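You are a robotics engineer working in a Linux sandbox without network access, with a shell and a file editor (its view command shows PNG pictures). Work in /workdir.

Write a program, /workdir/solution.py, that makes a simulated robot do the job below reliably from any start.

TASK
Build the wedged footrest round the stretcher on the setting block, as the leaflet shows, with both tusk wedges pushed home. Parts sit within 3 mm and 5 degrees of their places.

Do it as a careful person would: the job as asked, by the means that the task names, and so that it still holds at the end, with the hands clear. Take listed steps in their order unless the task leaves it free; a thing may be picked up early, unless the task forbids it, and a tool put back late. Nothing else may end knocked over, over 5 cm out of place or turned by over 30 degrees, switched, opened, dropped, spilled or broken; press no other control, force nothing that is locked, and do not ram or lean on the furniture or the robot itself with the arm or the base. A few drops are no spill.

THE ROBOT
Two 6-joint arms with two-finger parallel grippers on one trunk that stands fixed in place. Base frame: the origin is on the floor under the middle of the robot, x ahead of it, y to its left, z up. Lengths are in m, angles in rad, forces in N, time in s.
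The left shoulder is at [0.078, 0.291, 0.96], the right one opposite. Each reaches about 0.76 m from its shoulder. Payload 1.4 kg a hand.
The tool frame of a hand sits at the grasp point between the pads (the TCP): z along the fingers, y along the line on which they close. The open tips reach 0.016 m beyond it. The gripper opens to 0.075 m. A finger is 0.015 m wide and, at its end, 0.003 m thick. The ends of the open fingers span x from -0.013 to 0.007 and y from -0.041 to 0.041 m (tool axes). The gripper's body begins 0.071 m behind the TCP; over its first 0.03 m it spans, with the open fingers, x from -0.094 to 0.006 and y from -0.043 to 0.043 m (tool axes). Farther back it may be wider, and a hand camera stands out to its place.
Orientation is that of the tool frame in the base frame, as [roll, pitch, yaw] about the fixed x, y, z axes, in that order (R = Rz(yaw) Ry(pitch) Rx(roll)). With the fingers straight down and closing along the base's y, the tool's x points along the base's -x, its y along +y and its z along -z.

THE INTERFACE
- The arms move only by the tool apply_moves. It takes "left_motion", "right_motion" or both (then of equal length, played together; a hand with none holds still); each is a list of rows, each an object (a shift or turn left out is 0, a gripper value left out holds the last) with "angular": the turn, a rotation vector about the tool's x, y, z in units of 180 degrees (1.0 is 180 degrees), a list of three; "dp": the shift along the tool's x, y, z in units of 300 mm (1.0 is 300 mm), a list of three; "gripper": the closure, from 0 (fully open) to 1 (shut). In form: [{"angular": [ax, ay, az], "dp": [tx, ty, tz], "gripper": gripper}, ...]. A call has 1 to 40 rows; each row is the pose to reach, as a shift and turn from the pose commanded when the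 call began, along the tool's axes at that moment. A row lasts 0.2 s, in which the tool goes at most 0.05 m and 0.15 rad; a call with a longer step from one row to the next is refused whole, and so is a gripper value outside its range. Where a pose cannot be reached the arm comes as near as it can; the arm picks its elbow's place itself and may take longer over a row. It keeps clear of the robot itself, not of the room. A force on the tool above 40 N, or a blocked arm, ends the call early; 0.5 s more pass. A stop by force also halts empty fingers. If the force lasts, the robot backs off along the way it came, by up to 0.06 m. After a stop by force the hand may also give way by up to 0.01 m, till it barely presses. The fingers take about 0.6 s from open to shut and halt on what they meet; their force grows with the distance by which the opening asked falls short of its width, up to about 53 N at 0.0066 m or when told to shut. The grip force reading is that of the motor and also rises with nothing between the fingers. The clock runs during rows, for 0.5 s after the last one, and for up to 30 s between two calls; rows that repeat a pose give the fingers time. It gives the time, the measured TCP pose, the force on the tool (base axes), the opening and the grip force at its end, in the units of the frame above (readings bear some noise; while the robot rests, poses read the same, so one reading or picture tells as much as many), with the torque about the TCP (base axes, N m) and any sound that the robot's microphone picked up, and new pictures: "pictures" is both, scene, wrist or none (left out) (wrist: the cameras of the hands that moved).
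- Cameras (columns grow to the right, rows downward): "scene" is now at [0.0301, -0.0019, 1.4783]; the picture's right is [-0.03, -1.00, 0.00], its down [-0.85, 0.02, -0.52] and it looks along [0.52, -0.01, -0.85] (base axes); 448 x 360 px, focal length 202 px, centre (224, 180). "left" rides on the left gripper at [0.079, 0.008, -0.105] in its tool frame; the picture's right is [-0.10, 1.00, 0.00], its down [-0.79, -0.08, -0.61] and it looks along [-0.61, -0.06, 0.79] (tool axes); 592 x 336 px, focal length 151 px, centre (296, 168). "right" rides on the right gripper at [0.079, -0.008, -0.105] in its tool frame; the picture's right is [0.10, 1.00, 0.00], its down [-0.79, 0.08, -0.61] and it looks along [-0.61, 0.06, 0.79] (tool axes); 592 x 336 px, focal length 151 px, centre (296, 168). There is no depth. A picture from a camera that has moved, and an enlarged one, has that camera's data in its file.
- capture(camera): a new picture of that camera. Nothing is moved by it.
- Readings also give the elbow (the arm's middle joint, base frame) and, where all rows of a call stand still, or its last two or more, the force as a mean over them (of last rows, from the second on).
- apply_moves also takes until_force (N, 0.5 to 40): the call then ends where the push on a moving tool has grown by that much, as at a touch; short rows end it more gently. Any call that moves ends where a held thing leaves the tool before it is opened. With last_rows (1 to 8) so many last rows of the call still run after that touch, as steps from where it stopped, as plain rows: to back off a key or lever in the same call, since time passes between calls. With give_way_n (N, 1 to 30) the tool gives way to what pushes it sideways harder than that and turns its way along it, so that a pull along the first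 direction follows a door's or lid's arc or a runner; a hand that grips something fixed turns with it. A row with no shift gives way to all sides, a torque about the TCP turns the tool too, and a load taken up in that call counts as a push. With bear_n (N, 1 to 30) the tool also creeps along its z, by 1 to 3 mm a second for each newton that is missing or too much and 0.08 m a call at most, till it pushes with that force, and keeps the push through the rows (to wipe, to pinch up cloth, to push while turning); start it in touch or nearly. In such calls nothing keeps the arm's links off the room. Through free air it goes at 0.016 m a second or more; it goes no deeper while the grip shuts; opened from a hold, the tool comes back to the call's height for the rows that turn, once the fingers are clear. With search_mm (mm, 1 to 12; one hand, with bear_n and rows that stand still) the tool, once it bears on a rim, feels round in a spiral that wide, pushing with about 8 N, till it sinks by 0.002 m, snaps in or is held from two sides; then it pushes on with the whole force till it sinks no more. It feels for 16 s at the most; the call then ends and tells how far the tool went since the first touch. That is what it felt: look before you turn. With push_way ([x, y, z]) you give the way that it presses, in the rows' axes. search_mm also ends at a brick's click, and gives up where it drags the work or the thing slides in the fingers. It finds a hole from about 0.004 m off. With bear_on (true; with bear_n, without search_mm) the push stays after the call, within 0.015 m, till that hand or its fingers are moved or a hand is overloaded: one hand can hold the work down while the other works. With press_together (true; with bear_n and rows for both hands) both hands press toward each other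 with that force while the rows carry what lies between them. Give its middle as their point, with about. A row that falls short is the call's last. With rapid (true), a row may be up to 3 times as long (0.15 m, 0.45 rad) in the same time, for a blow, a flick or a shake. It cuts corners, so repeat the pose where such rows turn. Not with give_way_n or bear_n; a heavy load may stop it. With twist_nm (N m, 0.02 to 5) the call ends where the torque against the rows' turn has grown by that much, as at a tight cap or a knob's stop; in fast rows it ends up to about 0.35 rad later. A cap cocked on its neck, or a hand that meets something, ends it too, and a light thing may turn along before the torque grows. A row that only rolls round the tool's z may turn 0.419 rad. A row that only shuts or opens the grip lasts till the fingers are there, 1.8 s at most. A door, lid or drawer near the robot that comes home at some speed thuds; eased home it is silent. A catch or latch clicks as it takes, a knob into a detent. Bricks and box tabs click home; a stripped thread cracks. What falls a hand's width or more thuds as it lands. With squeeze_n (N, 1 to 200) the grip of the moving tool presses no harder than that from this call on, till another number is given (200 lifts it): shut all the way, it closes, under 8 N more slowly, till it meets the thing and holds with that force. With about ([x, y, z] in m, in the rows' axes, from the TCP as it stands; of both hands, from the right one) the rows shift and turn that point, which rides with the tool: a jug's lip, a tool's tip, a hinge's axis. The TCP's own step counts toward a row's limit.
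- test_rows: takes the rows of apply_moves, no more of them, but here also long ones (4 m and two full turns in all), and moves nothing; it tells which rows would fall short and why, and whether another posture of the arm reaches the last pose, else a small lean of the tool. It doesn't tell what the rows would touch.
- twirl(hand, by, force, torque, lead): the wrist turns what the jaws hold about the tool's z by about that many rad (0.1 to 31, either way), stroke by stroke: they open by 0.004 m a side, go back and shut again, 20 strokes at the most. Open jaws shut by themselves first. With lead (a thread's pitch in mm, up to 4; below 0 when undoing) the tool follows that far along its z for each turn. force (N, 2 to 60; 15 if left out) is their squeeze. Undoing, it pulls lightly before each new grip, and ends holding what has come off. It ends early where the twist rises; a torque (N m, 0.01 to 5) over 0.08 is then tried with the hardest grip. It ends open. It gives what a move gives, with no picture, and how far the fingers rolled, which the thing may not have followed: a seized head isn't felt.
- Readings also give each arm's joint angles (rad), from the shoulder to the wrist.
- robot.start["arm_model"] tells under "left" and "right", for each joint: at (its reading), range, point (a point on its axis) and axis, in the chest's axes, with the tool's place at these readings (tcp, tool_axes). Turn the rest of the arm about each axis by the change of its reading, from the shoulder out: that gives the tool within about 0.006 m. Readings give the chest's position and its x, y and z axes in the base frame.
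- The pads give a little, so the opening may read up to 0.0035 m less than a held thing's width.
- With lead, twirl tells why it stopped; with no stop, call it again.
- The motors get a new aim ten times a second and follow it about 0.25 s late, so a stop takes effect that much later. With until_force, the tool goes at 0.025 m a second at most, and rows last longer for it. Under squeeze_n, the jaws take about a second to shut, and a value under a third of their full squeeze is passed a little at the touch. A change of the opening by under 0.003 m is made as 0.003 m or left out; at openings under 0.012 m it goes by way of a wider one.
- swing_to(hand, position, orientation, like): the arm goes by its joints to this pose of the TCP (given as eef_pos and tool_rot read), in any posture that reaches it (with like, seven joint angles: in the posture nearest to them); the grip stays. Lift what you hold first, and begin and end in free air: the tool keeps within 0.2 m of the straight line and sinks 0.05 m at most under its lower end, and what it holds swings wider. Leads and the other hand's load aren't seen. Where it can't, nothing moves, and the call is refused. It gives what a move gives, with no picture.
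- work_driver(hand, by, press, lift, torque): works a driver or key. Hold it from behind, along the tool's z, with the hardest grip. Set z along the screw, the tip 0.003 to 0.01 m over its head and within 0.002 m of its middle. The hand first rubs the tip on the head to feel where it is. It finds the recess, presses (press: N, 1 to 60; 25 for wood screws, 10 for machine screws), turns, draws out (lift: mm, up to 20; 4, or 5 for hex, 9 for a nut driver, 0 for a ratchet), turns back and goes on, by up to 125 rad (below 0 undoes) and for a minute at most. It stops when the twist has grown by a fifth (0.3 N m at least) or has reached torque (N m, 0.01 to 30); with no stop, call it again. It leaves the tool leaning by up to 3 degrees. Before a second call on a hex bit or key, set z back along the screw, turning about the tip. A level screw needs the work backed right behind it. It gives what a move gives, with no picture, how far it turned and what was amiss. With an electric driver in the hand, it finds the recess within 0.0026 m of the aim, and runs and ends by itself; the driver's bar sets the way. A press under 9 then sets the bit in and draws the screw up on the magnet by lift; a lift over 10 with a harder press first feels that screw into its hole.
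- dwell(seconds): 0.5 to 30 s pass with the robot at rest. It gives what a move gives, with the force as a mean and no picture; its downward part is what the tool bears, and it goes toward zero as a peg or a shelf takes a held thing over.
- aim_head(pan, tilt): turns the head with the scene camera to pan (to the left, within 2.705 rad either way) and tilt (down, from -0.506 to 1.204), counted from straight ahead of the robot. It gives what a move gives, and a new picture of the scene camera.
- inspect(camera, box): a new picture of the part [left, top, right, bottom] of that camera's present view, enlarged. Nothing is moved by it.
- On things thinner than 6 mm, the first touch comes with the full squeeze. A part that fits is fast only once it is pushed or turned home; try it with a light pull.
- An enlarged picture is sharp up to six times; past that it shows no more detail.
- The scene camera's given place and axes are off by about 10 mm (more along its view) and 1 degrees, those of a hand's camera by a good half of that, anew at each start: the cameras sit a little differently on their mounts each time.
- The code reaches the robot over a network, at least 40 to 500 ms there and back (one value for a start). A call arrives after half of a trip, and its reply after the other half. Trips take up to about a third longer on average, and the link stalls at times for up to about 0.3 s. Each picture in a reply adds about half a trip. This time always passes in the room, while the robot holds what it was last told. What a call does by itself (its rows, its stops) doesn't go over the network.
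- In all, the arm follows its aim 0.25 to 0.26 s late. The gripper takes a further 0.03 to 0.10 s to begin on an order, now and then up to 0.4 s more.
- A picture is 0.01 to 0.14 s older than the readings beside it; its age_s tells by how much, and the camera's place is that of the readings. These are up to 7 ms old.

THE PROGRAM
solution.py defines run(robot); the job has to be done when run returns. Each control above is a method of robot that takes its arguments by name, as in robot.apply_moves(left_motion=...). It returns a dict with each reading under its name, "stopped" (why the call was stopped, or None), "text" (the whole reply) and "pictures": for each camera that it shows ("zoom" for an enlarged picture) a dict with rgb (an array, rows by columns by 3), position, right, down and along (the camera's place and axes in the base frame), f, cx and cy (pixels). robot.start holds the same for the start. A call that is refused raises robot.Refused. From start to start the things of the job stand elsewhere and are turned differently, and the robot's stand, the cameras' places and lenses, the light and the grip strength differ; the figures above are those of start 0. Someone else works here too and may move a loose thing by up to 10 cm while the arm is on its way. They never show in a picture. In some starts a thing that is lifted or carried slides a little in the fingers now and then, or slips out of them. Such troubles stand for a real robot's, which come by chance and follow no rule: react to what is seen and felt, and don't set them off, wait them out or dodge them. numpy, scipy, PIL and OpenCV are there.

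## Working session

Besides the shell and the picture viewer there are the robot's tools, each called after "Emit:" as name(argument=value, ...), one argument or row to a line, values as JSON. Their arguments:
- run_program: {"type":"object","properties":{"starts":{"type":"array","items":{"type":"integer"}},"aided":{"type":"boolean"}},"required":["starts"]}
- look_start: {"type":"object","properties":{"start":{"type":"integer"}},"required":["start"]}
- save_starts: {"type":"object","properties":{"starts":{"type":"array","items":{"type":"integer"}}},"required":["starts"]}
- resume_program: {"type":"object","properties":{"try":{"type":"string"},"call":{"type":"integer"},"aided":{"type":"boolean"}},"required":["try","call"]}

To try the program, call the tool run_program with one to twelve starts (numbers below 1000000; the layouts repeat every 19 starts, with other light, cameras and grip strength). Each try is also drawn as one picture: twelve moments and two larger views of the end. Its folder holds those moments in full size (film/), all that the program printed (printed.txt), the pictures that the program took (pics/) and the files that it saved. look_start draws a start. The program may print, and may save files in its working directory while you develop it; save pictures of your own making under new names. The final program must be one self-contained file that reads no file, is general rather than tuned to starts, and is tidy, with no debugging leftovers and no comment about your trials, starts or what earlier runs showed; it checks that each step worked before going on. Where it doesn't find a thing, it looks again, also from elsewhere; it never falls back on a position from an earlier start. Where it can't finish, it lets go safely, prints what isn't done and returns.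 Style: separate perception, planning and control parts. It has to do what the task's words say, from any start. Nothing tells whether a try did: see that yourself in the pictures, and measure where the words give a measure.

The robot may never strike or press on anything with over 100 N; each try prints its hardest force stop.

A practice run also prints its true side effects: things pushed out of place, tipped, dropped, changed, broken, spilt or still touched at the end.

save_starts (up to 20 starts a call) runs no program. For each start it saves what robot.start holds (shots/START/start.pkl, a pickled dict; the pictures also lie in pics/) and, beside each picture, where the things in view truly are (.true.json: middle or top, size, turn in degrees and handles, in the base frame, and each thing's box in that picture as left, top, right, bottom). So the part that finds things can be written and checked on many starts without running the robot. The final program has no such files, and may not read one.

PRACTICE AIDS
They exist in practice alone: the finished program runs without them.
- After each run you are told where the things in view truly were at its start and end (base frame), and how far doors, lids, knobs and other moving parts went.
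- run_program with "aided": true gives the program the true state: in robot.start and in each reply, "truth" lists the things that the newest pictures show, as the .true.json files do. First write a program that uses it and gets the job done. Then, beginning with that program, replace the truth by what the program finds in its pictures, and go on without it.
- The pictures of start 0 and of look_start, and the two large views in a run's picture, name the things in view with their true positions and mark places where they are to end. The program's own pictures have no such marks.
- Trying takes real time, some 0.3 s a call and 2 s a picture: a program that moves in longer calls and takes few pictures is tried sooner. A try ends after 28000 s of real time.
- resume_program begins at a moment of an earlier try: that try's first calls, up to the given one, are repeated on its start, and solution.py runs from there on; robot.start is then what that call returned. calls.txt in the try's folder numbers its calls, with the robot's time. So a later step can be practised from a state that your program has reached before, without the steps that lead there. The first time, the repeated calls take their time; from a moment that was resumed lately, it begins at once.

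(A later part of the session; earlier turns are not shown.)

```bash
cd /workdir; ls; ls src dev v | head -100; wc -l src/*.py; cat src/a_math.py src/b_shape.py
```

```text
dev
mont.py
pics
runs
shots
solution.py
src
start0
v
dev:
aid.py
base0.py
e1.py
e2.py
e3.py
e4.py
e5.py
grid.py
help0.py
kin0.py
lib.py
order.txt
poses.pkl
rec.py
rect.py
t1.py
t10.py
t11.py
t12.py
t13.py
t14.py
t2.py
t3.py
t4.py
t5.py
t6.py
t7.py
t8.py
t9.py
vt.py

src:
a_math.py
b_shape.py
c_hand.py
c_parts.py
c_parts0.py
d_fit.py
k_kin.py
l_arm.py

v:
007_start0.png
007_start1.png
007_start4.png
a.png
b.png
   96 src/a_math.py
   90 src/b_shape.py
   23 src/c_hand.py
   91 src/c_parts.py
   37 src/c_parts0.py
  274 src/d_fit.py
   89 src/k_kin.py
  221 src/l_arm.py
  921 total
"""Builds the wedged footrest round the stretcher on the setting block.

The file has four parts: geometry, perception (shapes fitted to picture edges), control (the
soft arms) and planning (grasps, ways and the steps of the leaflet).
"""
import itertools

import cv2
import numpy as np
from scipy.spatial import ConvexHull
from scipy.spatial.transform import Rotation

# ======================================================================================
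# Geometry
# ======================================================================================

MM = 1e-3
DEG = np.pi / 180
X, Y, Z = np.eye(3)


def rotation(vector):
    return cv2.Rodrigues(np.asarray(vector, float))[0]


def rotation_vector(matrix):
    skew = np.array([matrix[2, 1] - matrix[1, 2], matrix[0, 2] - matrix[2, 0], matrix[1, 0] - matrix[0, 1]]) / 2
    sine, cosine = np.linalg.norm(skew), (np.trace(matrix) - 1) / 2
    if cosine > -0.9:
        return skew * (np.arctan2(sine, cosine) / sine if sine > 1e-12 else 1.0)
    return cv2.Rodrigues(np.array(matrix))[0].ravel()


def pose(position=(0, 0, 0), turn=np.eye(3)):
    result = np.eye(4)
    result[:3, :3], result[:3, 3] = turn, position
    return result


def inverse(frame):
    return pose(-frame[:3, :3].T @ frame[:3, 3], frame[:3, :3].T)


def apply(frame, points):
    """The points as seen from outside the frame, or from outside each of an array of frames."""
    if frame.ndim == 2:
        return np.asarray(points, float) @ frame[:3, :3].T + frame[:3, 3]
    return points @ np.swapaxes(frame[..., :3, :3], -1, -2) + frame[..., None, :3, 3]


def shifted(frame, shift):
    return pose(frame[:3, 3] + shift, frame[:3, :3])


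def stepped(frame, step):
    """The frame shifted by step[:3] and turned about its own origin by step[3:], in outer axes."""
    return pose(frame[:3, 3] + step[:3], rotation(step[3:]) @ frame[:3, :3])


def difference(frame, start):
    """The step that leads from start to frame."""
    return np.r_[frame[:3, 3] - start[:3, 3], rotation_vector(frame[:3, :3] @ start[:3, :3].T)]


def turned_about(frame, point, vector):
    turn = rotation(vector)
    return pose(point + turn @ (frame[:3, 3] - point), turn @ frame[:3, :3])


def between(start, end, count):
    """Poses on the straight way from start to end, the start left out."""
    step = difference(end, start)
    return [stepped(start, step * share) for share in np.arange(1, count + 1) / count]


def upright(position, yaw):
    return pose(position, rotation(yaw * Z))


def unit(vector):
    vector = np.asarray(vector, float)
    return vector / np.maximum(np.linalg.norm(vector, axis=-1, keepdims=True), 1e-12)


def squared(matrix):
    """The rotation nearest to a matrix of rounded numbers."""
    left, _, right = np.linalg.svd(matrix)
    return left @ right


def yaw_of(frame):
    return np.arctan2(frame[1, 0], frame[0, 0])


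def wrapped(angle, period=2 * np.pi):
    return (angle + period / 2) % period - period / 2


# ======================================================================================
# Perception: the shapes of things
# ======================================================================================

CREASE, OUTLINE_ONLY, RIM = 0, 1, 2


class Shape:
    """Points along a thing's edges with the two faces that meet there, and convex solids that fill it.

    Measures are given in mm and kept in m.
    """

    SPACING = 0.7 * MM

    def __init__(self, grain=8):
        self.samples = np.zeros((0, 13))
        self.solids = []
        self.skin = np.zeros((0, 3))
        self.grain = grain * MM

    def add_edge(self, start, end, normal, other_normal, kind=CREASE):
        start, end = np.asarray(start, float) * MM, np.asarray(end, float) * MM
        count = max(1, round(np.linalg.norm(end - start) / self.SPACING))
        points = start + np.outer((np.arange(count) + 0.5) / count, end - start)
        common = np.r_[unit(end - start), unit(normal), unit(other_normal), kind]
        self.samples = np.vstack([self.samples, np.hstack([points, np.tile(common, (count, 1))])])

    def add_solid(self, corners):
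        corners = np.asarray(corners, float) * MM
        hull = ConvexHull(corners)
        self.solids.append(np.unique(hull.equations.round(7), axis=0))
        points = [corners[hull.vertices]]
        for triangle in corners[hull.simplices]:
            count = int(2 * np.ptp(triangle, axis=0).max() / self.grain) + 1
            shares = np.array([(a, b, count - a - b) for a in range(count + 1) for b in range(count + 1 - a)])
            points.append(shares @ triangle / count)
        points = np.vstack(points)
        spaced = np.unique(np.round(points / self.grain), axis=0, return_index=True)[1]
        self.skin = np.vstack([self.skin, points[np.union1d(spaced, np.arange(len(hull.vertices)))]])
        self.low, self.high = self.skin.min(axis=0), self.skin.max(axis=0)
        return self

    def add_box(self, xs, ys, zs):
        return self.add_solid(list(itertools.product(xs, ys, zs)))

    def add_plate(self, outline, axes, half, hole=False, faces=(1, -1)):
        """The edges of a counter-clockwise outline in axes[0] and axes[1], drawn out along axes[2]."""
        first, second, across = axes
        points = np.array(outline) @ [first, second]
        ends = np.roll(points, -1, axis=0)
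        walls = unit(np.cross(ends - points, np.cross(first, second))) * (-1 if hole else 1)
        for index, (start, end, wall) in enumerate(zip(points, ends, walls)):
            for side in faces:
                lift = side * half * across
                self.add_edge(start + lift, end + lift, side * across, wall, RIM if hole else CREASE)
            before = walls[index - 1]
            if not hole and before @ wall < 0.9 and before @ (end - start) < 0:
                self.add_edge(start - half * across, start + half * across, before, wall)

    def add_convex(self, corners, smooth=0.9):
        """A convex piece; where its faces meet at a flat angle the edge shows only as an outline."""
        corners = np.asarray(corners, float)
        hull = ConvexHull(corners)
        for face, (triangle, neighbours) in enumerate(zip(hull.simplices, hull.neighbors)):
            for corner, neighbour in enumerate(neighbours):
                normal, other = hull.equations[face, :3], hull.equations[neighbour, :3]
                if neighbour > face and normal @ other < 0.99999:
                    start, end = corners[np.delete(triangle, corner)]
                    self.add_edge(start, end, normal, other, OUTLINE_ONLY if normal @ other > smooth else CREASE)
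        return self.add_solid(corners)

    def box_corners(self):
        return np.array(list(itertools.product(*zip(self.low, self.high))))


def circle(centre, radius, count=24):
    angles = np.arange(count) * 2 * np.pi / count
    return np.array(centre) + radius * np.c_[np.cos(angles), np.sin(angles)]


def rectangle(xs, ys):
    return [(min(xs), min(ys)), (max(xs), min(ys)), (max(xs), max(ys)), (min(xs), max(ys))]


def mirrored(half):
    """A whole outline from its right half, given from the bottom upward."""
    return half + [(-u, v) for u, v in reversed(half) if u != 0]
```

```bash
cd /workdir; cat src/c_parts.py src/c_hand.py
```

```text
TABLE = 0.74


class Kind:
    """A sort of part: its shape, and how the fingers take it.

    The fingers close along the axis across, on the given width, at one of the offsets along the part,
    and reach so deep below its top. It looks the same after turning by 1 / turns of a full turn.
    """

    def __init__(self, name, shape, across, width, depth, offsets=(0,), turns=2, gap=7, may_roll=False):
        self.name, self.shape, self.across, self.turns, self.may_roll = name, shape, across, turns, may_roll
        self.along = np.cross(across, Z)
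        self.width, self.depth, self.offsets, self.gap = width * MM, depth * MM, np.array(offsets) * MM, gap * MM
        self.half = shape.high


def leg_shape():
    shape = Shape()
    radius = (38 ** 2 + 26 ** 2) / (2 * 26)
    arch = [(radius * np.sin(angle), -34 - radius + radius * np.cos(angle))
            for angle in np.linspace(0, np.arcsin(38 / radius), 9)]
    notch = [(60.5, 60), (59, 58.5), (59, 44), (46, 44), (46, 58.5), (44.5, 60)]
    shape.add_plate(mirrored(arch + [(68, -60), (68, 60)] + notch), (Y, Z, X), 10)
    shape.add_plate(rectangle((-21, 21), (-11, 9)), (Y, Z, X), 10, hole=True)
    for side in (1, -1):
        shape.add_plate(circle((0, side * 35), 5.8), (X, Y, Z), 60, hole=True, faces=(1,))
        for ys, zs in (((38.5, 68), (-60, 44)), ((59.5, 68), (44, 60)), ((21.5, 39), (-40, 44))):
            shape.add_box((-10, 10), side * np.array(ys), zs)
    return shape.add_box((-10, 10), (-45.5, 45.5), (9.5, 60)).add_box((-10, 10), (-39, 39), (-33, -11.5))


def stretcher_shape():
    shape = Shape()
    tenon = [(90, -28), (90, -20), (134, -20), (142, -19), (142, 19), (134, 20), (90, 20), (90, 28)]
    shape.add_plate(mirrored(tenon), (X, Y, Z), 9)
    for side in (1, -1):
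        shape.add_plate(rectangle((side * 108, side * 123), (-7, 7)), (X, Y, Z), 9, hole=True, faces=(1,))
    shape.add_box((-90, 90), (-28, 28), (-9, 9)).add_box((-142, 142), (-19.5, 19.5), (-9, 9))
    return shape


def rail_shape():
    shape = Shape()
    notch = [(87.5, -16), (89, -14.5), (89, 0), (111, 0), (111, -14.5), (112.5, -16)]
    shape.add_plate(mirrored(notch + [(130, -16), (130, 16)]), (X, Z, Y), 6)
    for xs, zs in (((-130, 130), (0, 16)), ((-88, 88), (-16, 0)), ((112, 130), (-16, 0)), ((-130, -112), (-16, 0))):
        shape.add_box(xs, (-6, 6), zs)
    return shape


def board_shape(length, width, holes=()):
    shape = Shape()
    shape.add_plate(rectangle((-length / 2, length / 2), (-width / 2, width / 2)), (X, Y, Z), 9)
    for hole in holes:
        shape.add_plate(circle((hole, 0), 5.8), (X, Y, Z), 9, hole=True)
    return shape.add_box((-length / 2, length / 2), (-width / 2, width / 2), (-9, 9))


def wedge_shape():
    """Its straight face, which belongs against the leg, looks along -x."""
    return Shape(grain=5).add_convex([(x, y, z) for x, z in ((-8, 32), (8, 32), (-8, -32), (1, -32)) for y in (-6, 6)])


def peg_shape():
    rings = ((3.8, -20), (5, -18.8), (5, 18.8), (3.8, 20))
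    return Shape(grain=5).add_convex([(x, y, z) for radius, z in rings for x, y in circle((0, 0), radius, 16)], 0.6)


STRETCHER = Kind("stretcher", stretcher_shape(), Y, 56, 12)
LEG = Kind("leg", leg_shape(), X, 20, 30, (0, -12, 12, -24, 24))
RAIL = Kind("rail", rail_shape(), Y, 12, 22, (0, -20, 20, -40, 40, -60, 60), may_roll=True)
TREAD = Kind("tread", board_shape(280, 58, (-100, 100)), Y, 58, 15, (0, -15, 15, -30, 30, -45, 45, -60, 60),
             gap=5, may_roll=True)
HOLDER = Kind("peg holder", board_shape(270, 48), Y, 48, 14, (0, -22, 22, -44, 44))
WEDGE = Kind("wedge", wedge_shape(), Y, 12, 15, (0, -3, 3, -5, 5), turns=1, gap=6)
PEG = Kind("peg", peg_shape(), Y, 10, 14, turns=24, gap=6)
BLOCK = Shape().add_box((-46, 46), (-36, 36), (-59, -4))

PEGS_IN_HOLDER = [pose((x * MM, 0, 17 * MM)) for x in (-66, -22, 22, 66)]
WEDGES_IN_HOLDER = [[upright((x * MM + 2.8 * MM * np.cos(yaw), 0, 28 * MM), yaw) for yaw in (0, np.pi)]
                    for x in (-111.5, 111.5)]


def place_of(kind, end=0, side=0):
    """Where a part belongs, in the stretcher's axes: at which end, and to which side."""
    along, across, up = {LEG: (100, 0, 1), WEDGE: (118, 0, 4), RAIL: (0, 52.5, 45),
                         PEG: (100, 35, 59), TREAD: (0, 35, 70)}[kind]
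    return upright(np.array([end * along, side * across, up]) * MM, np.pi if end < 0 else 0)


def finger_shape(side):
    """A finger in the tool's axes, its pad at y = 0; its outline serves to find how the camera sits."""
    shape, flip = Shape(grain=6), np.array([1, side, 1])
    shape.add_edge(flip * (6.8, 2.0, 11), flip * (7.45, 5.6, -11), X, X)
    shape.add_edge(flip * (8.1, 6.2, -16), flip * (8.5, 18.65, -46), X, X)
    shape.add_edge(flip * (-8.0, -0.15, 14), flip * (-38, 1.05, -20), -side * Y, -side * Y)
    shape.add_edge(flip * (5.8, 0, 15.2), flip * (-4.5, 0, 15.7), -side * Y, -side * Y)
    waist = [(7.4, 1, -14), (7.4, 5.8, -14), (-33, 1, -14), (-33, 5.8, -14)]
    shape.add_solid(flip * np.array([(6, 0.2, 16), (-5.5, 0.2, 16), (6, 2, 16), (-5.5, 2, 16), *waist]))
    shape.grain = 10 * MM
    shape.add_solid(flip * np.array([*waist, (8.5, 3, -54), (8.5, 22, -54), (-72, 3, -54), (-72, 22, -54)]))
    return shape.add_box((-94, 9), (0, side * 25), (-54, -71))


FINGERS = {side: finger_shape(side) for side in (1, -1)}
PALM = Shape(grain=14).add_box((-94, 8), (-48, 48), (-101, -60)).add_box((-74, -14), (-30, 30), (-101, -200))
CAMERA = Shape(grain=12).add_box((-14, 14), (-14, 14), (-24, 3))
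UPPER_ARM = Shape(grain=30).add_box((-42, 42), (-42, 42), (-20, 300))
FOREARM = Shape(grain=25).add_box((-45, 45), (-35, 35), (0, 280))
WRIST = Shape(grain=20).add_box((-50, 50), (-38, 38), (-30, 108))
TRUNK = Shape(grain=100).add_box((-100, 70), (-240, 240), (700, 1550))
```

```bash
cd /workdir; cat src/d_fit.py src/k_kin.py
```

```text
# ======================================================================================
# Perception: fitting shapes to the edges in pictures
# ======================================================================================

class Frame:
    """A pose that may ride on another frame and may carry a shape."""

    def __init__(self, local, shape=None, parent=None, name=""):
        self.local, self.shape, self.parent, self.name = np.array(local, float), shape, parent, name

    @property
    def world(self):
        return self.local if self.parent is None else self.parent.world @ self.local

    def attach(self, parent):
        """Ride on another frame from now on, staying where it is."""
        world = self.world
        self.parent, self.local = parent, world if parent is None else inverse(parent.world) @ world

    def rides_on(self, other):
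        return self is other or (self.parent is not None and self.parent.rides_on(other))


class Part(Frame):
    def __init__(self, kind, local, parent=None):
        super().__init__(local, kind.shape, parent, kind.name)
        self.kind = kind


def spread(shift, turn, axes=np.eye(3), about=(0, 0, 0)):
    """A frame's uncertainty, as columns of steps: mm along and degrees about the given axes."""
    shifts, turns = axes * np.broadcast_to(shift, 3) * MM, axes * np.broadcast_to(turn, 3) * DEG
    columns = np.block([[shifts, np.cross(about, turns.T).T], [np.zeros((3, 3)), turns]])
    return columns[:, np.abs(columns).sum(axis=0) > 0]


def hidden_by(thing, eye, points, margin=-0.4 * MM):
    """Which of the points the thing's solids hide from the eye."""
    back = inverse(thing.world)
    eye, points = apply(back, eye), apply(back, points)
    hidden = np.zeros(len(points), bool)
    low, high = np.minimum(points.min(axis=0), eye), np.maximum(points.max(axis=0), eye)
    if np.any((low > thing.shape.high + 2 * MM) | (high < thing.shape.low - 2 * MM)):
        return hidden
    for planes in thing.shape.solids:
        at_eye = planes[:, :3] @ eye + planes[:, 3] - margin
        slope = points @ planes[:, :3].T + planes[:, 3] - margin - at_eye
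        crossing = -at_eye / np.where(np.abs(slope) < 1e-12, 1e-12, slope)
        enters = np.where(slope < 0, crossing, 0).max(axis=1)
        leaves = np.where(slope >= 0, crossing, 1).min(axis=1)
        hidden |= np.maximum(enters, 0) < np.minimum(leaves, 1)
    return hidden


def camera_pose(picture):
    return pose(picture["position"], squared(np.array([picture["right"], picture["down"], picture["along"]]).T))


class View:
    """A picture with the frame of the camera that took it."""

    BINS = 8

    def __init__(self, picture, camera, screens=()):
        self.rgb = np.ascontiguousarray(picture["rgb"][..., :3], np.uint8)
        self.focal, self.centre = picture["f"], np.array([picture["cx"], picture["cy"]]) - 0.5
        self.camera, self.screens = camera, list(screens)
        self.size = np.array(self.rgb.shape[1::-1])
        self.tone = cv2.GaussianBlur(np.log(self.rgb.astype(np.float32) + 25), (0, 0), 0.7)
        self.edge_maps = {}

    def project(self, points):
        seen = apply(inverse(self.camera.world), points)
        depth = seen[..., 2]
        return self.centre + self.focal * seen[..., :2] / np.maximum(depth, 1e-3)[..., None], depth

    def contains(self, pixels, depth, border=3):
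        return (depth > 0.02) & np.all((pixels > border) & (pixels < self.size - 1 - border), axis=-1)

    def sample(self, image, pixels):
        pixels = np.asarray(pixels, np.float32)
        return cv2.remap(image, pixels[..., 0], pixels[..., 1], cv2.INTER_LINEAR, borderMode=cv2.BORDER_REPLICATE)

    def edge_map(self, reach):
        """For each direction, how near each pixel lies to a sharp edge that runs that way."""
        if reach not in self.edge_maps:
            along_u, along_v = (cv2.Sobel(self.tone, -1, *order, scale=1 / 8) for order in ((1, 0), (0, 1)))
            uu, vv, uv = (along_u ** 2).sum(2), (along_v ** 2).sum(2), (along_u * along_v).sum(2)
            strength = np.sqrt(uu + vv)
            strength = strength ** 2 / (strength ** 2 + 0.06 ** 2)
            norm = np.hypot(uu - vv, 2 * uv) + 1e-9
            maps = []
            for angle in np.arange(self.BINS) * 2 * np.pi / self.BINS:
                match = (np.cos(angle) * (uu - vv) + np.sin(angle) * 2 * uv) / norm
                sharp = (strength * np.maximum(match, 0) ** 4).astype(np.float32)
                wide = cv2.dilate(sharp, np.ones((2 * (reach // 2) + 1,) * 2, np.uint8))
                maps.append(cv2.GaussianBlur(wide, (0, 0), max(0.6, reach / 2)))
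            self.edge_maps[reach] = np.array(maps)
        return self.edge_maps[reach]

    def edges_of(self, thing, others, pitch):
        """The thing's edge points that show here, about pitch pixels apart, as rows of Shape.samples."""
        world, eye = thing.world, self.camera.world[:3, 3]
        samples = thing.shape.samples
        sight = unit(apply(inverse(world), eye) - samples[:, :3])
        facing = np.c_[(sight * samples[:, 6:9]).sum(1), (sight * samples[:, 9:12]).sum(1)]
        shown = np.where(samples[:, 12] == OUTLINE_ONLY, facing.prod(axis=1) < 0, facing.max(axis=1) > 0.06)
        shown &= (samples[:, 12] != RIM) | (facing[:, 0] > 0.15)
        samples = samples[shown]
        points = apply(world, samples[:, :3])
        pixels, depth = self.project(points)
        ahead, _ = self.project(points + samples[:, 3:6] @ world[:3, :3].T * Shape.SPACING)
        length = np.linalg.norm(ahead - pixels, axis=1) * self.contains(pixels, depth)
        length *= np.where(samples[:, 12] == RIM, 2, 1)
        count = np.floor(np.cumsum(length) / pitch)
        chosen = np.diff(count, prepend=0) > 0
        samples, points = samples[chosen], points[chosen]
        for other in [*others, *self.screens]:
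            if len(points) and other.shape is not None:
                margin = 1.0 * MM if other in self.screens and other is not thing else -0.4 * MM
                clear = ~hidden_by(other, eye, points, margin)
                samples, points = samples[clear], points[clear]
        return samples


class Edges:
    """Some edge points of one thing in one view, and the picture's edges found near them."""

    def __init__(self, view, thing, samples):
        self.view, self.thing, self.samples = view, thing, samples
        self.locate()

    def locate(self):
        world = self.thing.world
        self.points = apply(world, self.samples[:, :3])
        self.pixels, self.depth = self.view.project(self.points)
        camera = self.view.camera.world[:3, :3]
        ratio = (self.pixels - self.view.centre) / self.view.focal
        scale = self.view.focal / np.maximum(self.depth, 0.01)
        self.gain = (camera.T[None, :2] - ratio[:, :, None] * camera[:, 2]) * scale[:, None, None]
        along = unit(np.einsum("nij,nj->ni", self.gain, self.samples[:, 3:6] @ world[:3, :3].T))
        self.across = np.c_[-along[:, 1], along[:, 0]]

    def jacobian(self, unknowns):
        """How the pixels move with each unknown."""
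        blocks = []
        for frame, columns in unknowns.items():
            sign = int(self.thing.rides_on(frame)) - int(self.view.camera.rides_on(frame))
            if not sign:
                blocks.append(np.zeros((len(self.points), 2, columns.shape[1])))
                continue
            axes = np.eye(3) if frame.parent is None else frame.parent.world[:3, :3]
            lever = np.cross((self.points - frame.world[:3, 3])[:, None], self.gain)
            blocks.append(sign * (self.gain @ axes @ columns[:3] + lever @ axes @ columns[3:]))
        return np.concatenate(blocks, axis=2)

    def search(self, reach, count=3):
        """Find the strongest steps in tone across each edge point, within reach pixels."""
        offsets = np.arange(-reach - 2, reach + 3)
        line = self.pixels[:, None] + offsets[:, None] * self.across[:, None]
        along = np.c_[self.across[:, 1], -self.across[:, 0]][:, None]
        tone = sum(self.view.sample(self.view.tone, line + side * along) for side in (-1.5, 0, 1.5)) / 3
        slope = (tone[:, 2:] - tone[:, :-2]) / 2
        strength = np.linalg.norm(slope, axis=2)
        inward = np.einsum("nij,nj->ni", self.gain, self.samples[:, 9:12] @ self.thing.world[:3, :3].T)
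        darker = slope.sum(axis=2) * np.sign((inward * self.across).sum(axis=1))[:, None] < 0
        strength *= np.where((self.samples[:, 12:] == RIM) & ~darker, 0.3, 1)
        before, middle, after = strength[:, :-2], strength[:, 1:-1], strength[:, 2:]
        peaks = np.where((middle >= before) & (middle > after), middle, 0)
        best = np.argsort(-peaks, axis=1)[:, :count]
        pick = lambda table: np.take_along_axis(table, best, axis=1)
        fine = 0.5 * (pick(after) - pick(before)) / np.maximum(2 * pick(middle) - pick(before) - pick(after), 1e-6)
        self.found = best - reach + np.clip(fine, -0.5, 0.5) + (self.pixels * self.across).sum(axis=1)[:, None]
        self.trust = pick(peaks) ** 2 / (pick(peaks) ** 2 + 0.04 ** 2)
        self.normal = self.across

    def misses(self, width):
        """For each point: how far off the matching edge lies, and the weight of that match."""
        gaps = self.found - (self.pixels * self.normal).sum(axis=1)[:, None]
        weights = self.trust * np.exp(-0.5 * (gaps / width) ** 2)
        total = weights.sum(axis=1)
        return (weights * gaps).sum(axis=1) / (total + 1e-9), total / (total + 0.25)


class Fit:
    """Moves the unknown frames, each within its spread, until the things' edges lie on the pictures' edges."""

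    PIXEL_NOISE = 1.5

    def __init__(self, views, things, unknowns, others=(), pitch=6):
        self.views, self.things, self.unknowns, self.pitch = views, list(things), unknowns, pitch
        self.others = self.things + [other for other in others if other not in self.things]
        self.starts = {frame: frame.local.copy() for frame in unknowns}
        self.state = np.zeros(sum(columns.shape[1] for columns in unknowns.values()))
        self.covariance = np.eye(len(self.state))
        self.edges = []

    def part_of(self, frame):
        first = 0
        for other, columns in self.unknowns.items():
            if other is frame:
                return slice(first, first + columns.shape[1])
            first += columns.shape[1]

    def set(self, state):
        self.state = state
        for frame, columns in self.unknowns.items():
            frame.local = stepped(self.starts[frame], columns @ state[self.part_of(frame)])

    def undo(self):
        self.set(np.zeros_like(self.state))

    def gather(self, pitch):
        pairs = ((view, thing, view.edges_of(thing, self.others, pitch))
                 for view in self.views for thing in self.things)
        self.edges = [Edges(*pair) for pair in pairs if len(pair[2])]
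        return bool(self.edges)

    def explore(self, reaches=(9, 6, 4, 3, 2), count=1500):
        """A wide search: draw many poses, keep those that meet most edges, and narrow down round them."""
        random = np.random.default_rng(0)
        scatter = 1.2 * np.eye(len(self.state))
        for reach in reaches:
            if not self.gather(self.pitch * 1.5):
                break
            thinning = max(1, sum(len(edges.samples) for edges in self.edges) // 350)
            steps = random.standard_normal((count, len(self.state))) @ scatter.T
            steps[0] = 0
            score, total = np.zeros(count), 0
            for edges in self.edges:
                gain = edges.jacobian(self.unknowns)[::thinning].astype(np.float32)
                pixels = edges.pixels[::thinning, :, None] + gain @ steps.T.astype(np.float32) + 0.5
                u, v = (np.clip(pixels[:, axis], 0, edges.view.size[axis] - 1).astype(int) for axis in (0, 1))
                angle = np.arctan2(edges.across[::thinning, 1], edges.across[::thinning, 0])
                bins = np.round(angle / np.pi * View.BINS).astype(int) % View.BINS
                score += edges.view.edge_map(reach)[bins[:, None], v, u].sum(axis=0)
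                total += len(gain)
            score = score / total - 0.004 * ((self.state + steps) ** 2).sum(axis=1)
            best = steps[np.argsort(-score)[:count // 50]]
            scatter = np.linalg.cholesky(1.5 * np.cov(best.T, ddof=0).reshape(scatter.shape) + 0.02 * scatter @ scatter.T)
            self.set(self.state + best[:3].mean(axis=0))
        return self

    def refine(self, reaches=(8, 4, 3)):
        for reach in reaches:
            if not self.gather(self.pitch):
                break
            for edges in self.edges:
                edges.search(reach)
            for width in np.geomspace(reach / 2, max(0.9, reach / 5), 4):
                normal, pull = np.eye(len(self.state)), -self.state
                for edges in self.edges:
                    gain = np.einsum("ni,nik->nk", edges.normal, edges.jacobian(self.unknowns))
                    gaps, weights = edges.misses(width)
                    weighted = gain.T * weights / max(self.PIXEL_NOISE, width) ** 2
                    normal, pull = normal + weighted @ gain, pull + weighted @ gaps
                self.covariance = np.linalg.inv(normal)
                self.set(self.state + self.covariance @ pull)
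                for edges in self.edges:
                    edges.locate()
        return self

    def support(self, thing=None):
        """The share of edge points that lie on a picture's edge, and how many points there are."""
        weights = [edges.misses(1.2)[1] for edges in self.edges if thing in (None, edges.thing)]
        weights = np.concatenate(weights) if weights else np.zeros(0)
        return (float(np.mean(weights > 0.45)) if len(weights) else 0.0), len(weights)

    def doubt(self, frame):
        """The standard deviations of the frame's shift (m) and turn (rad) that are left."""
        columns, part = self.unknowns[frame], self.part_of(frame)
        return np.sqrt(np.diag(columns @ self.covariance[part, part] @ columns.T))


# ======================================================================================
# Control: the arms' kinematics
# ======================================================================================

def axis_turns(axis, angles):
    """Turns about the x, y or z axis (0, 1, 2), as 4 by 4 poses, for an array of angles."""
    angles = np.asarray(angles, float)
    first, second = (axis + 1) % 3, (axis + 2) % 3
    result = np.tile(np.eye(4), angles.shape + (1, 1))
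    result[..., first, first] = result[..., second, second] = np.cos(angles)
    result[..., second, first], result[..., first, second] = np.sin(angles), -np.sin(angles)
    return result


class Chain:
    """One arm: it swings about the vertical, bends three times in that plane, then leans and rolls the hand."""

    AXES = (2, 1, 1, 1, 0, 2)
    READINGS = [0, 1, 3, 4, 5, 6]

    def __init__(self, start, side):
        model = start["arm_model"][side]
        points, axes = (np.array(model[key])[self.READINGS] for key in ("point", "axis"))
        tool = pose(model["tcp"], squared(np.array(model["tool_axes"]).T))
        wrist = points[5] + axes[5] * ((points[4] - points[5]) @ axes[5])
        foot = np.r_[points[0, :2], points[1, 2]]
        chest = pose(start["chest position"], squared(np.array(start["chest axes"]).T))
        self.base = chest @ pose(foot)
        lengths = np.linalg.norm(np.diff([foot, *points[1:4], wrist], axis=0), axis=1)
        self.links = [pose(lengths[0] * X), *(pose(length * Z) for length in lengths[1:]), np.eye(4),
                      pose(-apply(inverse(tool), wrist))]
        self.lengths = lengths
        self.ranges = np.tile([-np.inf, np.inf], (6, 1))
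        self.start_tool = chest @ tool
        angles, _ = self.solve(self.start_tool)
        own_axes = self.joint_axes(angles)[1] @ chest[:3, :3]
        self.signs = np.sign((own_axes * axes).sum(axis=1))
        self.zeros = angles - self.signs * np.array(model["at"])[self.READINGS]
        self.ranges = np.sort(self.zeros[:, None] + self.signs[:, None] * np.array(model["range"])[self.READINGS])

    def frames(self, angles):
        """The frames at the six joints and of the tool, for one set of angles or an array of them."""
        angles, frame, result = np.asarray(angles, float), self.base, []
        for joint, (axis, link) in enumerate(zip(self.AXES, self.links)):
            result.append(frame @ axis_turns(axis, angles[..., joint]))
            frame = result[-1] @ link
        return np.stack(result + [frame], axis=-3)

    def tool(self, angles):
        return self.frames(angles)[..., 6, :, :]

    def joint_axes(self, angles):
        frames = self.frames(angles)
        axes = np.stack([frames[..., joint, :3, axis] for joint, axis in enumerate(self.AXES)], axis=-2)
        return frames[..., :6, :3, 3], axes, frames[..., 6, :, :]

    def jacobian(self, angles):
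        points, axes, tool = self.joint_axes(angles)
        return np.vstack([np.cross(axes, tool[:3, 3] - points).T, axes.T])

    def room(self, angles):
        """How far (rad) the angles are from the nearest limit or from a straight elbow."""
        limits = np.minimum(angles - self.ranges[:, 0], self.ranges[:, 1] - angles).min(axis=-1)
        return np.minimum(limits, angles[..., 2] / 2)

    def solve(self, tools):
        """The angles for these tool poses, and their room; below 0 is out of reach."""
        hand = inverse(self.base) @ tools @ inverse(self.links[5])
        wrist, along = hand[..., :3, 3], hand[..., :3, 2]
        offset, upper, fore, last = self.lengths
        swing = np.arctan2(wrist[..., 1], wrist[..., 0])
        outward = along[..., 0] * np.cos(swing) + along[..., 1] * np.sin(swing)
        sideways = along[..., 1] * np.cos(swing) - along[..., 0] * np.sin(swing)
        pitch = np.arctan2(outward, along[..., 2]) % (2 * np.pi)
        out = np.hypot(wrist[..., 0], wrist[..., 1]) - offset - last * np.sin(pitch)
        up = wrist[..., 2] - last * np.cos(pitch)
        cosine = (out ** 2 + up ** 2 - upper ** 2 - fore ** 2) / (2 * upper * fore)
        elbow = np.arccos(np.clip(cosine, -1, 1))
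        shoulder = np.arctan2(out, up) - np.arctan2(fore * np.sin(elbow), upper + fore * np.cos(elbow))
        lean = -np.arcsin(np.clip(sideways, -1, 1))
        rest = np.swapaxes(axis_turns(2, swing) @ axis_turns(1, pitch) @ axis_turns(0, lean), -1, -2) @ hand
        roll = np.arctan2(rest[..., 1, 0], rest[..., 0, 0])
        angles = np.stack([swing, shoulder, elbow, pitch - shoulder - elbow, lean, roll], axis=-1)
        return angles, np.where(cosine > 1, 1 - cosine, self.room(angles))

    def from_reading(self, reading):
        return self.zeros + self.signs * np.array(reading)[self.READINGS]
```

```bash
cd /workdir; cat src/l_arm.py; cat dev/lib.py dev/aid.py dev/rec.py dev/order.txt
```

```text
# ======================================================================================
# Control: the soft arms
# ======================================================================================

FULL_OPENING = 75 * MM
POINTING_DOWN = np.diag([-1.0, 1.0, -1.0])


def hand_turn(yaw, tilt):
    """Fingers down and closing across the yaw; a positive tilt lowers the camera's side of the hand."""
    return rotation(yaw * Z) @ rotation(-tilt * Y) @ POINTING_DOWN


class Trouble(Exception):
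    """A step did not go as planned."""


class Arm:
    """An arm's readings, its command, and where its hand truly is.

    The readings are off in a way that the pictures reveal bit by bit. The state that describes it holds
    six joint offsets, a shift and a lean of the arm's foot, and a shift and a turn of the tool.
    """

    STATE_MEAN = np.r_[np.zeros(6), 7 * MM, 0, -2 * MM, np.zeros(8)]
    STATE_SPREAD = np.r_[np.array([1.0, 1.2, 1.2, 2.0, 1.6, 3.5]) * DEG, np.array([9, 8, 4]) * MM,
                         np.array([0.3, 0.5]) * DEG, np.array([1.5, 1.0, 2.0]) * MM, np.full(3, 0.4 * DEG)]
    SAG = np.array([0, 1.1, 0.5, 3.3, 7.5, 0]) * DEG
    STIFFNESS = np.array([80, 80, 80, 14, 12, 12])
    HAND_MIDDLE = np.array([-0.035, 0, -0.09, 1])

    def __init__(self, start, side):
        self.side, self.sign = side, 1 if side == "left" else -1
        self.chain = Chain(start, side)
        self.state, self.covariance = self.STATE_MEAN.copy(), np.diag(self.STATE_SPREAD ** 2)
        self.given_mount = inverse(self.chain.start_tool) @ camera_pose(start["pictures"][side])
        self.hand = Frame(np.eye(4), PALM)
        self.camera = Frame(self.given_mount, CAMERA, self.hand)
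        self.fingers = {sign: Frame(np.eye(4), shape, self.hand) for sign, shape in FINGERS.items()}
        self.links = [Frame(np.eye(4), shape) for shape in (UPPER_ARM, FOREARM, WRIST)]
        self.rest, self.rest_place, self.lag = np.zeros(6), np.zeros(3), np.zeros(6)
        self.held = None
        self.read(start)
        self.command, self.anchored = self.reading, False

    def read(self, reply):
        turn = Rotation.from_euler("xyz", reply[self.side + "_tool_rot"]).as_matrix()
        self.opening = reply[self.side + "_grip_width"]
        self.force = np.array(reply[self.side + "_wrist_force"])
        self.sense(pose(reply[self.side + "_eef_pos"], turn))

    def sense(self, reading):
        self.reading, self.angles = reading, self.chain.solve(reading)[0]
        frames = self.frames(self.angles)
        if np.linalg.norm(frames[6, :3, 3] - self.rest_place) > 0.08:
            self.rest = np.zeros(6)
        self.hand.local = stepped(frames[6], self.rest)
        for link, frame in zip(self.links, frames[1:]):
            link.local = frame
        for sign, finger in self.fingers.items():
            finger.local = pose(sign * self.opening / 2 * Y)

    def grip_parts(self):
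        return [self.hand, *self.fingers.values()]

    def all_parts(self):
        return [*self.grip_parts(), self.camera, *self.links]

    def sag(self, angles):
        points, axes, tool = self.chain.joint_axes(angles)
        return -self.SAG * np.cross(axes, (tool @ self.HAND_MIDDLE)[..., None, :3] - points)[..., 2]

    def errors(self, state):
        """What the state does to the arm's foot and to its tool."""
        foot = turned_about(np.eye(4), self.chain.base[:3, 3], np.r_[state[9:11], 0])
        return shifted(foot, state[6:9]), stepped(np.eye(4), state[11:])

    def frames(self, angles, state=None):
        """Where the joints and the tool truly are when the angles are read so."""
        state = self.state if state is None else state
        foot, tool = self.errors(state)
        frames = foot @ self.chain.frames(angles + state[:6] + self.sag(angles))
        frames[..., 6, :, :] = frames[..., 6, :, :] @ tool
        return frames

    def angles_for(self, tools):
        """The angles to be read when the tool truly is at these poses, and their room."""
        foot, tool = self.errors(self.state)
        true_angles, room = self.chain.solve(inverse(foot) @ tools @ inverse(tool))
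        angles = true_angles - self.state[:6]
        for _ in range(2):
            angles = true_angles - self.state[:6] - self.sag(angles)
        return angles, np.minimum(self.chain.room(angles), np.where(room < 0, room, 1))

    def expect(self, slack):
        """Put the hand where the state says; returns its spread and how that ties in with the state."""
        self.hand.local, self.rest = self.frames(self.angles)[6], np.zeros(6)
        gain = np.array([difference(self.frames(self.angles, self.state + 1e-4 * way)[6], self.hand.local)
                         for way in np.eye(len(self.state))]).T / 1e-4
        play = slack * spread(0.7, 0.16, about=-0.08 * self.hand.local[:3, 2])
        columns = np.linalg.cholesky(gain @ self.covariance @ gain.T + play @ play.T)
        return columns, np.linalg.solve(columns, gain @ self.covariance).T

    def learn(self, fit, ties):
        """Take over what a fit found out about the hand's place."""
        part, seen = fit.part_of(self.hand), self.hand.local
        if ties is not None:
            self.state = self.state + ties @ fit.state[part]
            self.covariance = self.covariance - ties @ (np.eye(6) - fit.covariance[part, part]) @ ties.T
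            self.covariance += np.diag((0.015 * self.STATE_SPREAD) ** 2)
        self.rest, self.rest_place = difference(seen, self.frames(self.angles)[6]), seen[:3, 3]

    def aim(self, tool, force=None):
        """The command that brings the tool truly to this pose, pushing there with the force."""
        angles, room = self.angles_for(stepped(tool, -self.rest))
        if room < 0:
            raise Trouble(f"the {self.side} arm does not reach that far")
        if force is not None:
            angles = angles + self.chain.jacobian(angles)[:3].T @ force / self.STIFFNESS
        return self.within_reach(stepped(self.chain.tool(angles), self.lag))

    def within_reach(self, command):
        angles = self.chain.solve(command)[0]
        low, high = self.chain.ranges.T
        return self.chain.tool(np.clip(angles, np.maximum(low + 0.02, [-9, -9, 0.1, -9, -9, -9]), high - 0.02))

    def trailing(self):
        return difference(self.command, self.reading)


class Rig:
    """The link to the robot. Poses handed to it are true ones unless they are called commands."""

    ROWS = 40

    def __init__(self, robot):
        self.robot = robot
        self.arms = [Arm(robot.start, side) for side in ("left", "right")]

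    def other(self, arm):
        return self.arms[arm is self.arms[0]]

    def call(self, name, **arguments):
        try:
            reply = getattr(self.robot, name)(**arguments)
        except self.robot.Refused as refusal:
            raise Trouble(f"{name} was refused: {refusal}") from refusal
        if "left_eef_pos" in reply:
            for arm in self.arms:
                arm.read(reply)
        return reply

    def anchor(self, arm):
        """Make the command known exactly, by giving it once as a whole pose."""
        arm.command = arm.within_reach(arm.command)
        like = np.zeros(7)
        like[Chain.READINGS] = (arm.chain.solve(arm.command)[0] - arm.chain.zeros) * arm.chain.signs
        self.call("swing_to", hand=arm.side, position=arm.command[:3, 3].tolist(), like=like.tolist(),
                  orientation=Rotation.from_matrix(arm.command[:3, :3]).as_euler("xyz").tolist())
        arm.anchored = True

    def play(self, commands, opening=None, **options):
        """Run the arms through their lists of commands, one to a row."""
        count = max(map(len, commands.values()))
        for first in range(0, count, self.ROWS):
            motions = {}
            for arm, way in commands.items():
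                way = (list(way) + [way[-1]] * count)[first:min(first + self.ROWS, count)]
                steps = inverse(arm.command) @ np.array(way)
                motions[arm.side + "_motion"] = [
                    {"dp": (step[:3, 3] / 0.3).tolist(), "angular": (rotation_vector(step[:3, :3]) / np.pi).tolist(),
                     **({} if opening is None else {"gripper": float(np.clip(1 - opening / FULL_OPENING, 0, 1))})}
                    for step in steps]
            reply = self.call("apply_moves", **motions, **options)
            short = "out of reach" in reply["text"]
            for arm, way in commands.items():
                arm.command = way[min(first + self.ROWS, len(way)) - 1]
                if reply["stopped"] or short:
                    arm.command, arm.anchored = arm.reading, False
            if reply["stopped"] or short:
                raise Trouble(reply["stopped"] or "the arm fell short of its aim")

    def set_opening(self, arms, opening):
        self.play({arm: [arm.command] * 2 for arm in arms}, opening)

    def glide(self, commands, stride, rests=1, opening=None):
        """Straight to the commands, by stride (m) a row at most."""
        steps = [difference(command, arm.command) for arm, command in commands.items()]
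        count = int(max(max(np.linalg.norm(step[:3]) / stride, np.linalg.norm(step[3:]) / min(0.12, 6 * stride))
                        for step in steps)) + 1
        self.play({arm: between(arm.command, command, count) + [command] * rests
                   for arm, command in commands.items()}, opening)

    def move(self, tools, stride=8 * MM, free=True):
        """Straight to the tool poses. In free air, how far the arm trails is noted for the next move."""
        self.glide({arm: arm.aim(tool) for arm, tool in tools.items()}, stride)
        for arm in tools:
            if free:
                limit = np.r_[np.full(3, 12 * MM), np.full(3, 2.5 * DEG)]
                arm.lag = np.clip(arm.lag + 0.7 * (arm.trailing() - arm.lag), -limit, limit)

    def travel(self, routes, opening=None):
        """Through lists of joint angles, starting and ending gently."""
        commands = {}
        for arm, route in routes.items():
            if not arm.anchored:
                self.anchor(arm)
            corners = [arm.chain.solve(arm.command)[0], *route]
            fine = np.vstack([np.linspace(start, end, 30) for start, end in zip(corners, corners[1:])])
            tools = arm.chain.tool(fine)
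            steps = np.array([difference(end, start) for start, end in zip(tools, tools[1:])])
            pace = np.maximum(np.linalg.norm(steps[:, :3], axis=1) / 0.044, np.linalg.norm(steps[:, 3:], axis=1) / 0.135)
            rows = np.r_[0, np.cumsum(pace + 1e-6)] * (1.0 if arm.held is None else 1.4)
            count = int(rows[-1]) + 3
            speeds = np.minimum(np.minimum(np.arange(count), np.arange(count)[::-1]) + 1, 3)
            marks = np.cumsum(speeds) / speeds.sum() * rows[-1]
            commands[arm] = list(arm.chain.tool(np.array([np.interp(marks, rows, joint) for joint in fine.T]).T))
            arm.lag = np.zeros(6)
        self.play(commands, opening)
import json,sys,glob,pickle,time,os
for _f in open('/workdir/dev/order.txt').read().split():
    if os.path.exists(f'/workdir/src/{_f}.py'): exec(compile(open(f'/workdir/src/{_f}.py').read(),_f,'exec'))
np.set_printoptions(precision=4, suppress=True, linewidth=160)
_v=open('/workdir/dev/vt.py').read()
exec(_v[_v.index('def load(path)'):].replace("exec(open('/workdir/src/k_kin.py').read())",''))
exec(open('/workdir/dev/aid.py').read())


KINDS={'leg board':LEG,'tenoned stretcher':STRETCHER,'notched rail':RAIL,'tread board':TREAD,'peg holder':HOLDER,'tusk wedge':WEDGE,'walnut peg':PEG}
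def truth_parts(truth):
    return [Part(KINDS[t['name']],upright(t['centre'],t['yaw']*DEG)) for t in truth if t['name'] in KINDS]


import pickle as _pickle, time as _time, zlib as _zlib
np.set_printoptions(precision=4, suppress=True, linewidth=170)
class Rec:
    """dev only: records every call"""
    def __init__(s, robot):
        s.r=robot; s.start=robot.start; s.Refused=robot.Refused; s.log=[]; s.tag={}; s.note('start',{},robot.start)
    def note(s,name,kw,r):
        d={k:v for k,v in r.items() if k!='pictures'}
        d['pictures']={c:{k:(cv2.imencode('.png',np.ascontiguousarray(v[...,:3]))[1] if k=='rgb' else v) for k,v in p.items()} for c,p in (r.get('pictures') or {}).items()}
        s.log.append(dict(name=name,kw=kw,r=d,tag=dict(getattr(s,'tag',{}))))
    def __getattr__(s,name):
        f=getattr(s.r,name)
        def call(**kw):
            r=f(**kw); s.note(name,kw,r); return r
        return call
    def save(s): _pickle.dump(s.log,open('log.pkl','wb'))
a_math b_shape c_parts c_hand d_fit e_survey k_kin l_arm m_eyes p_plan s_job
```

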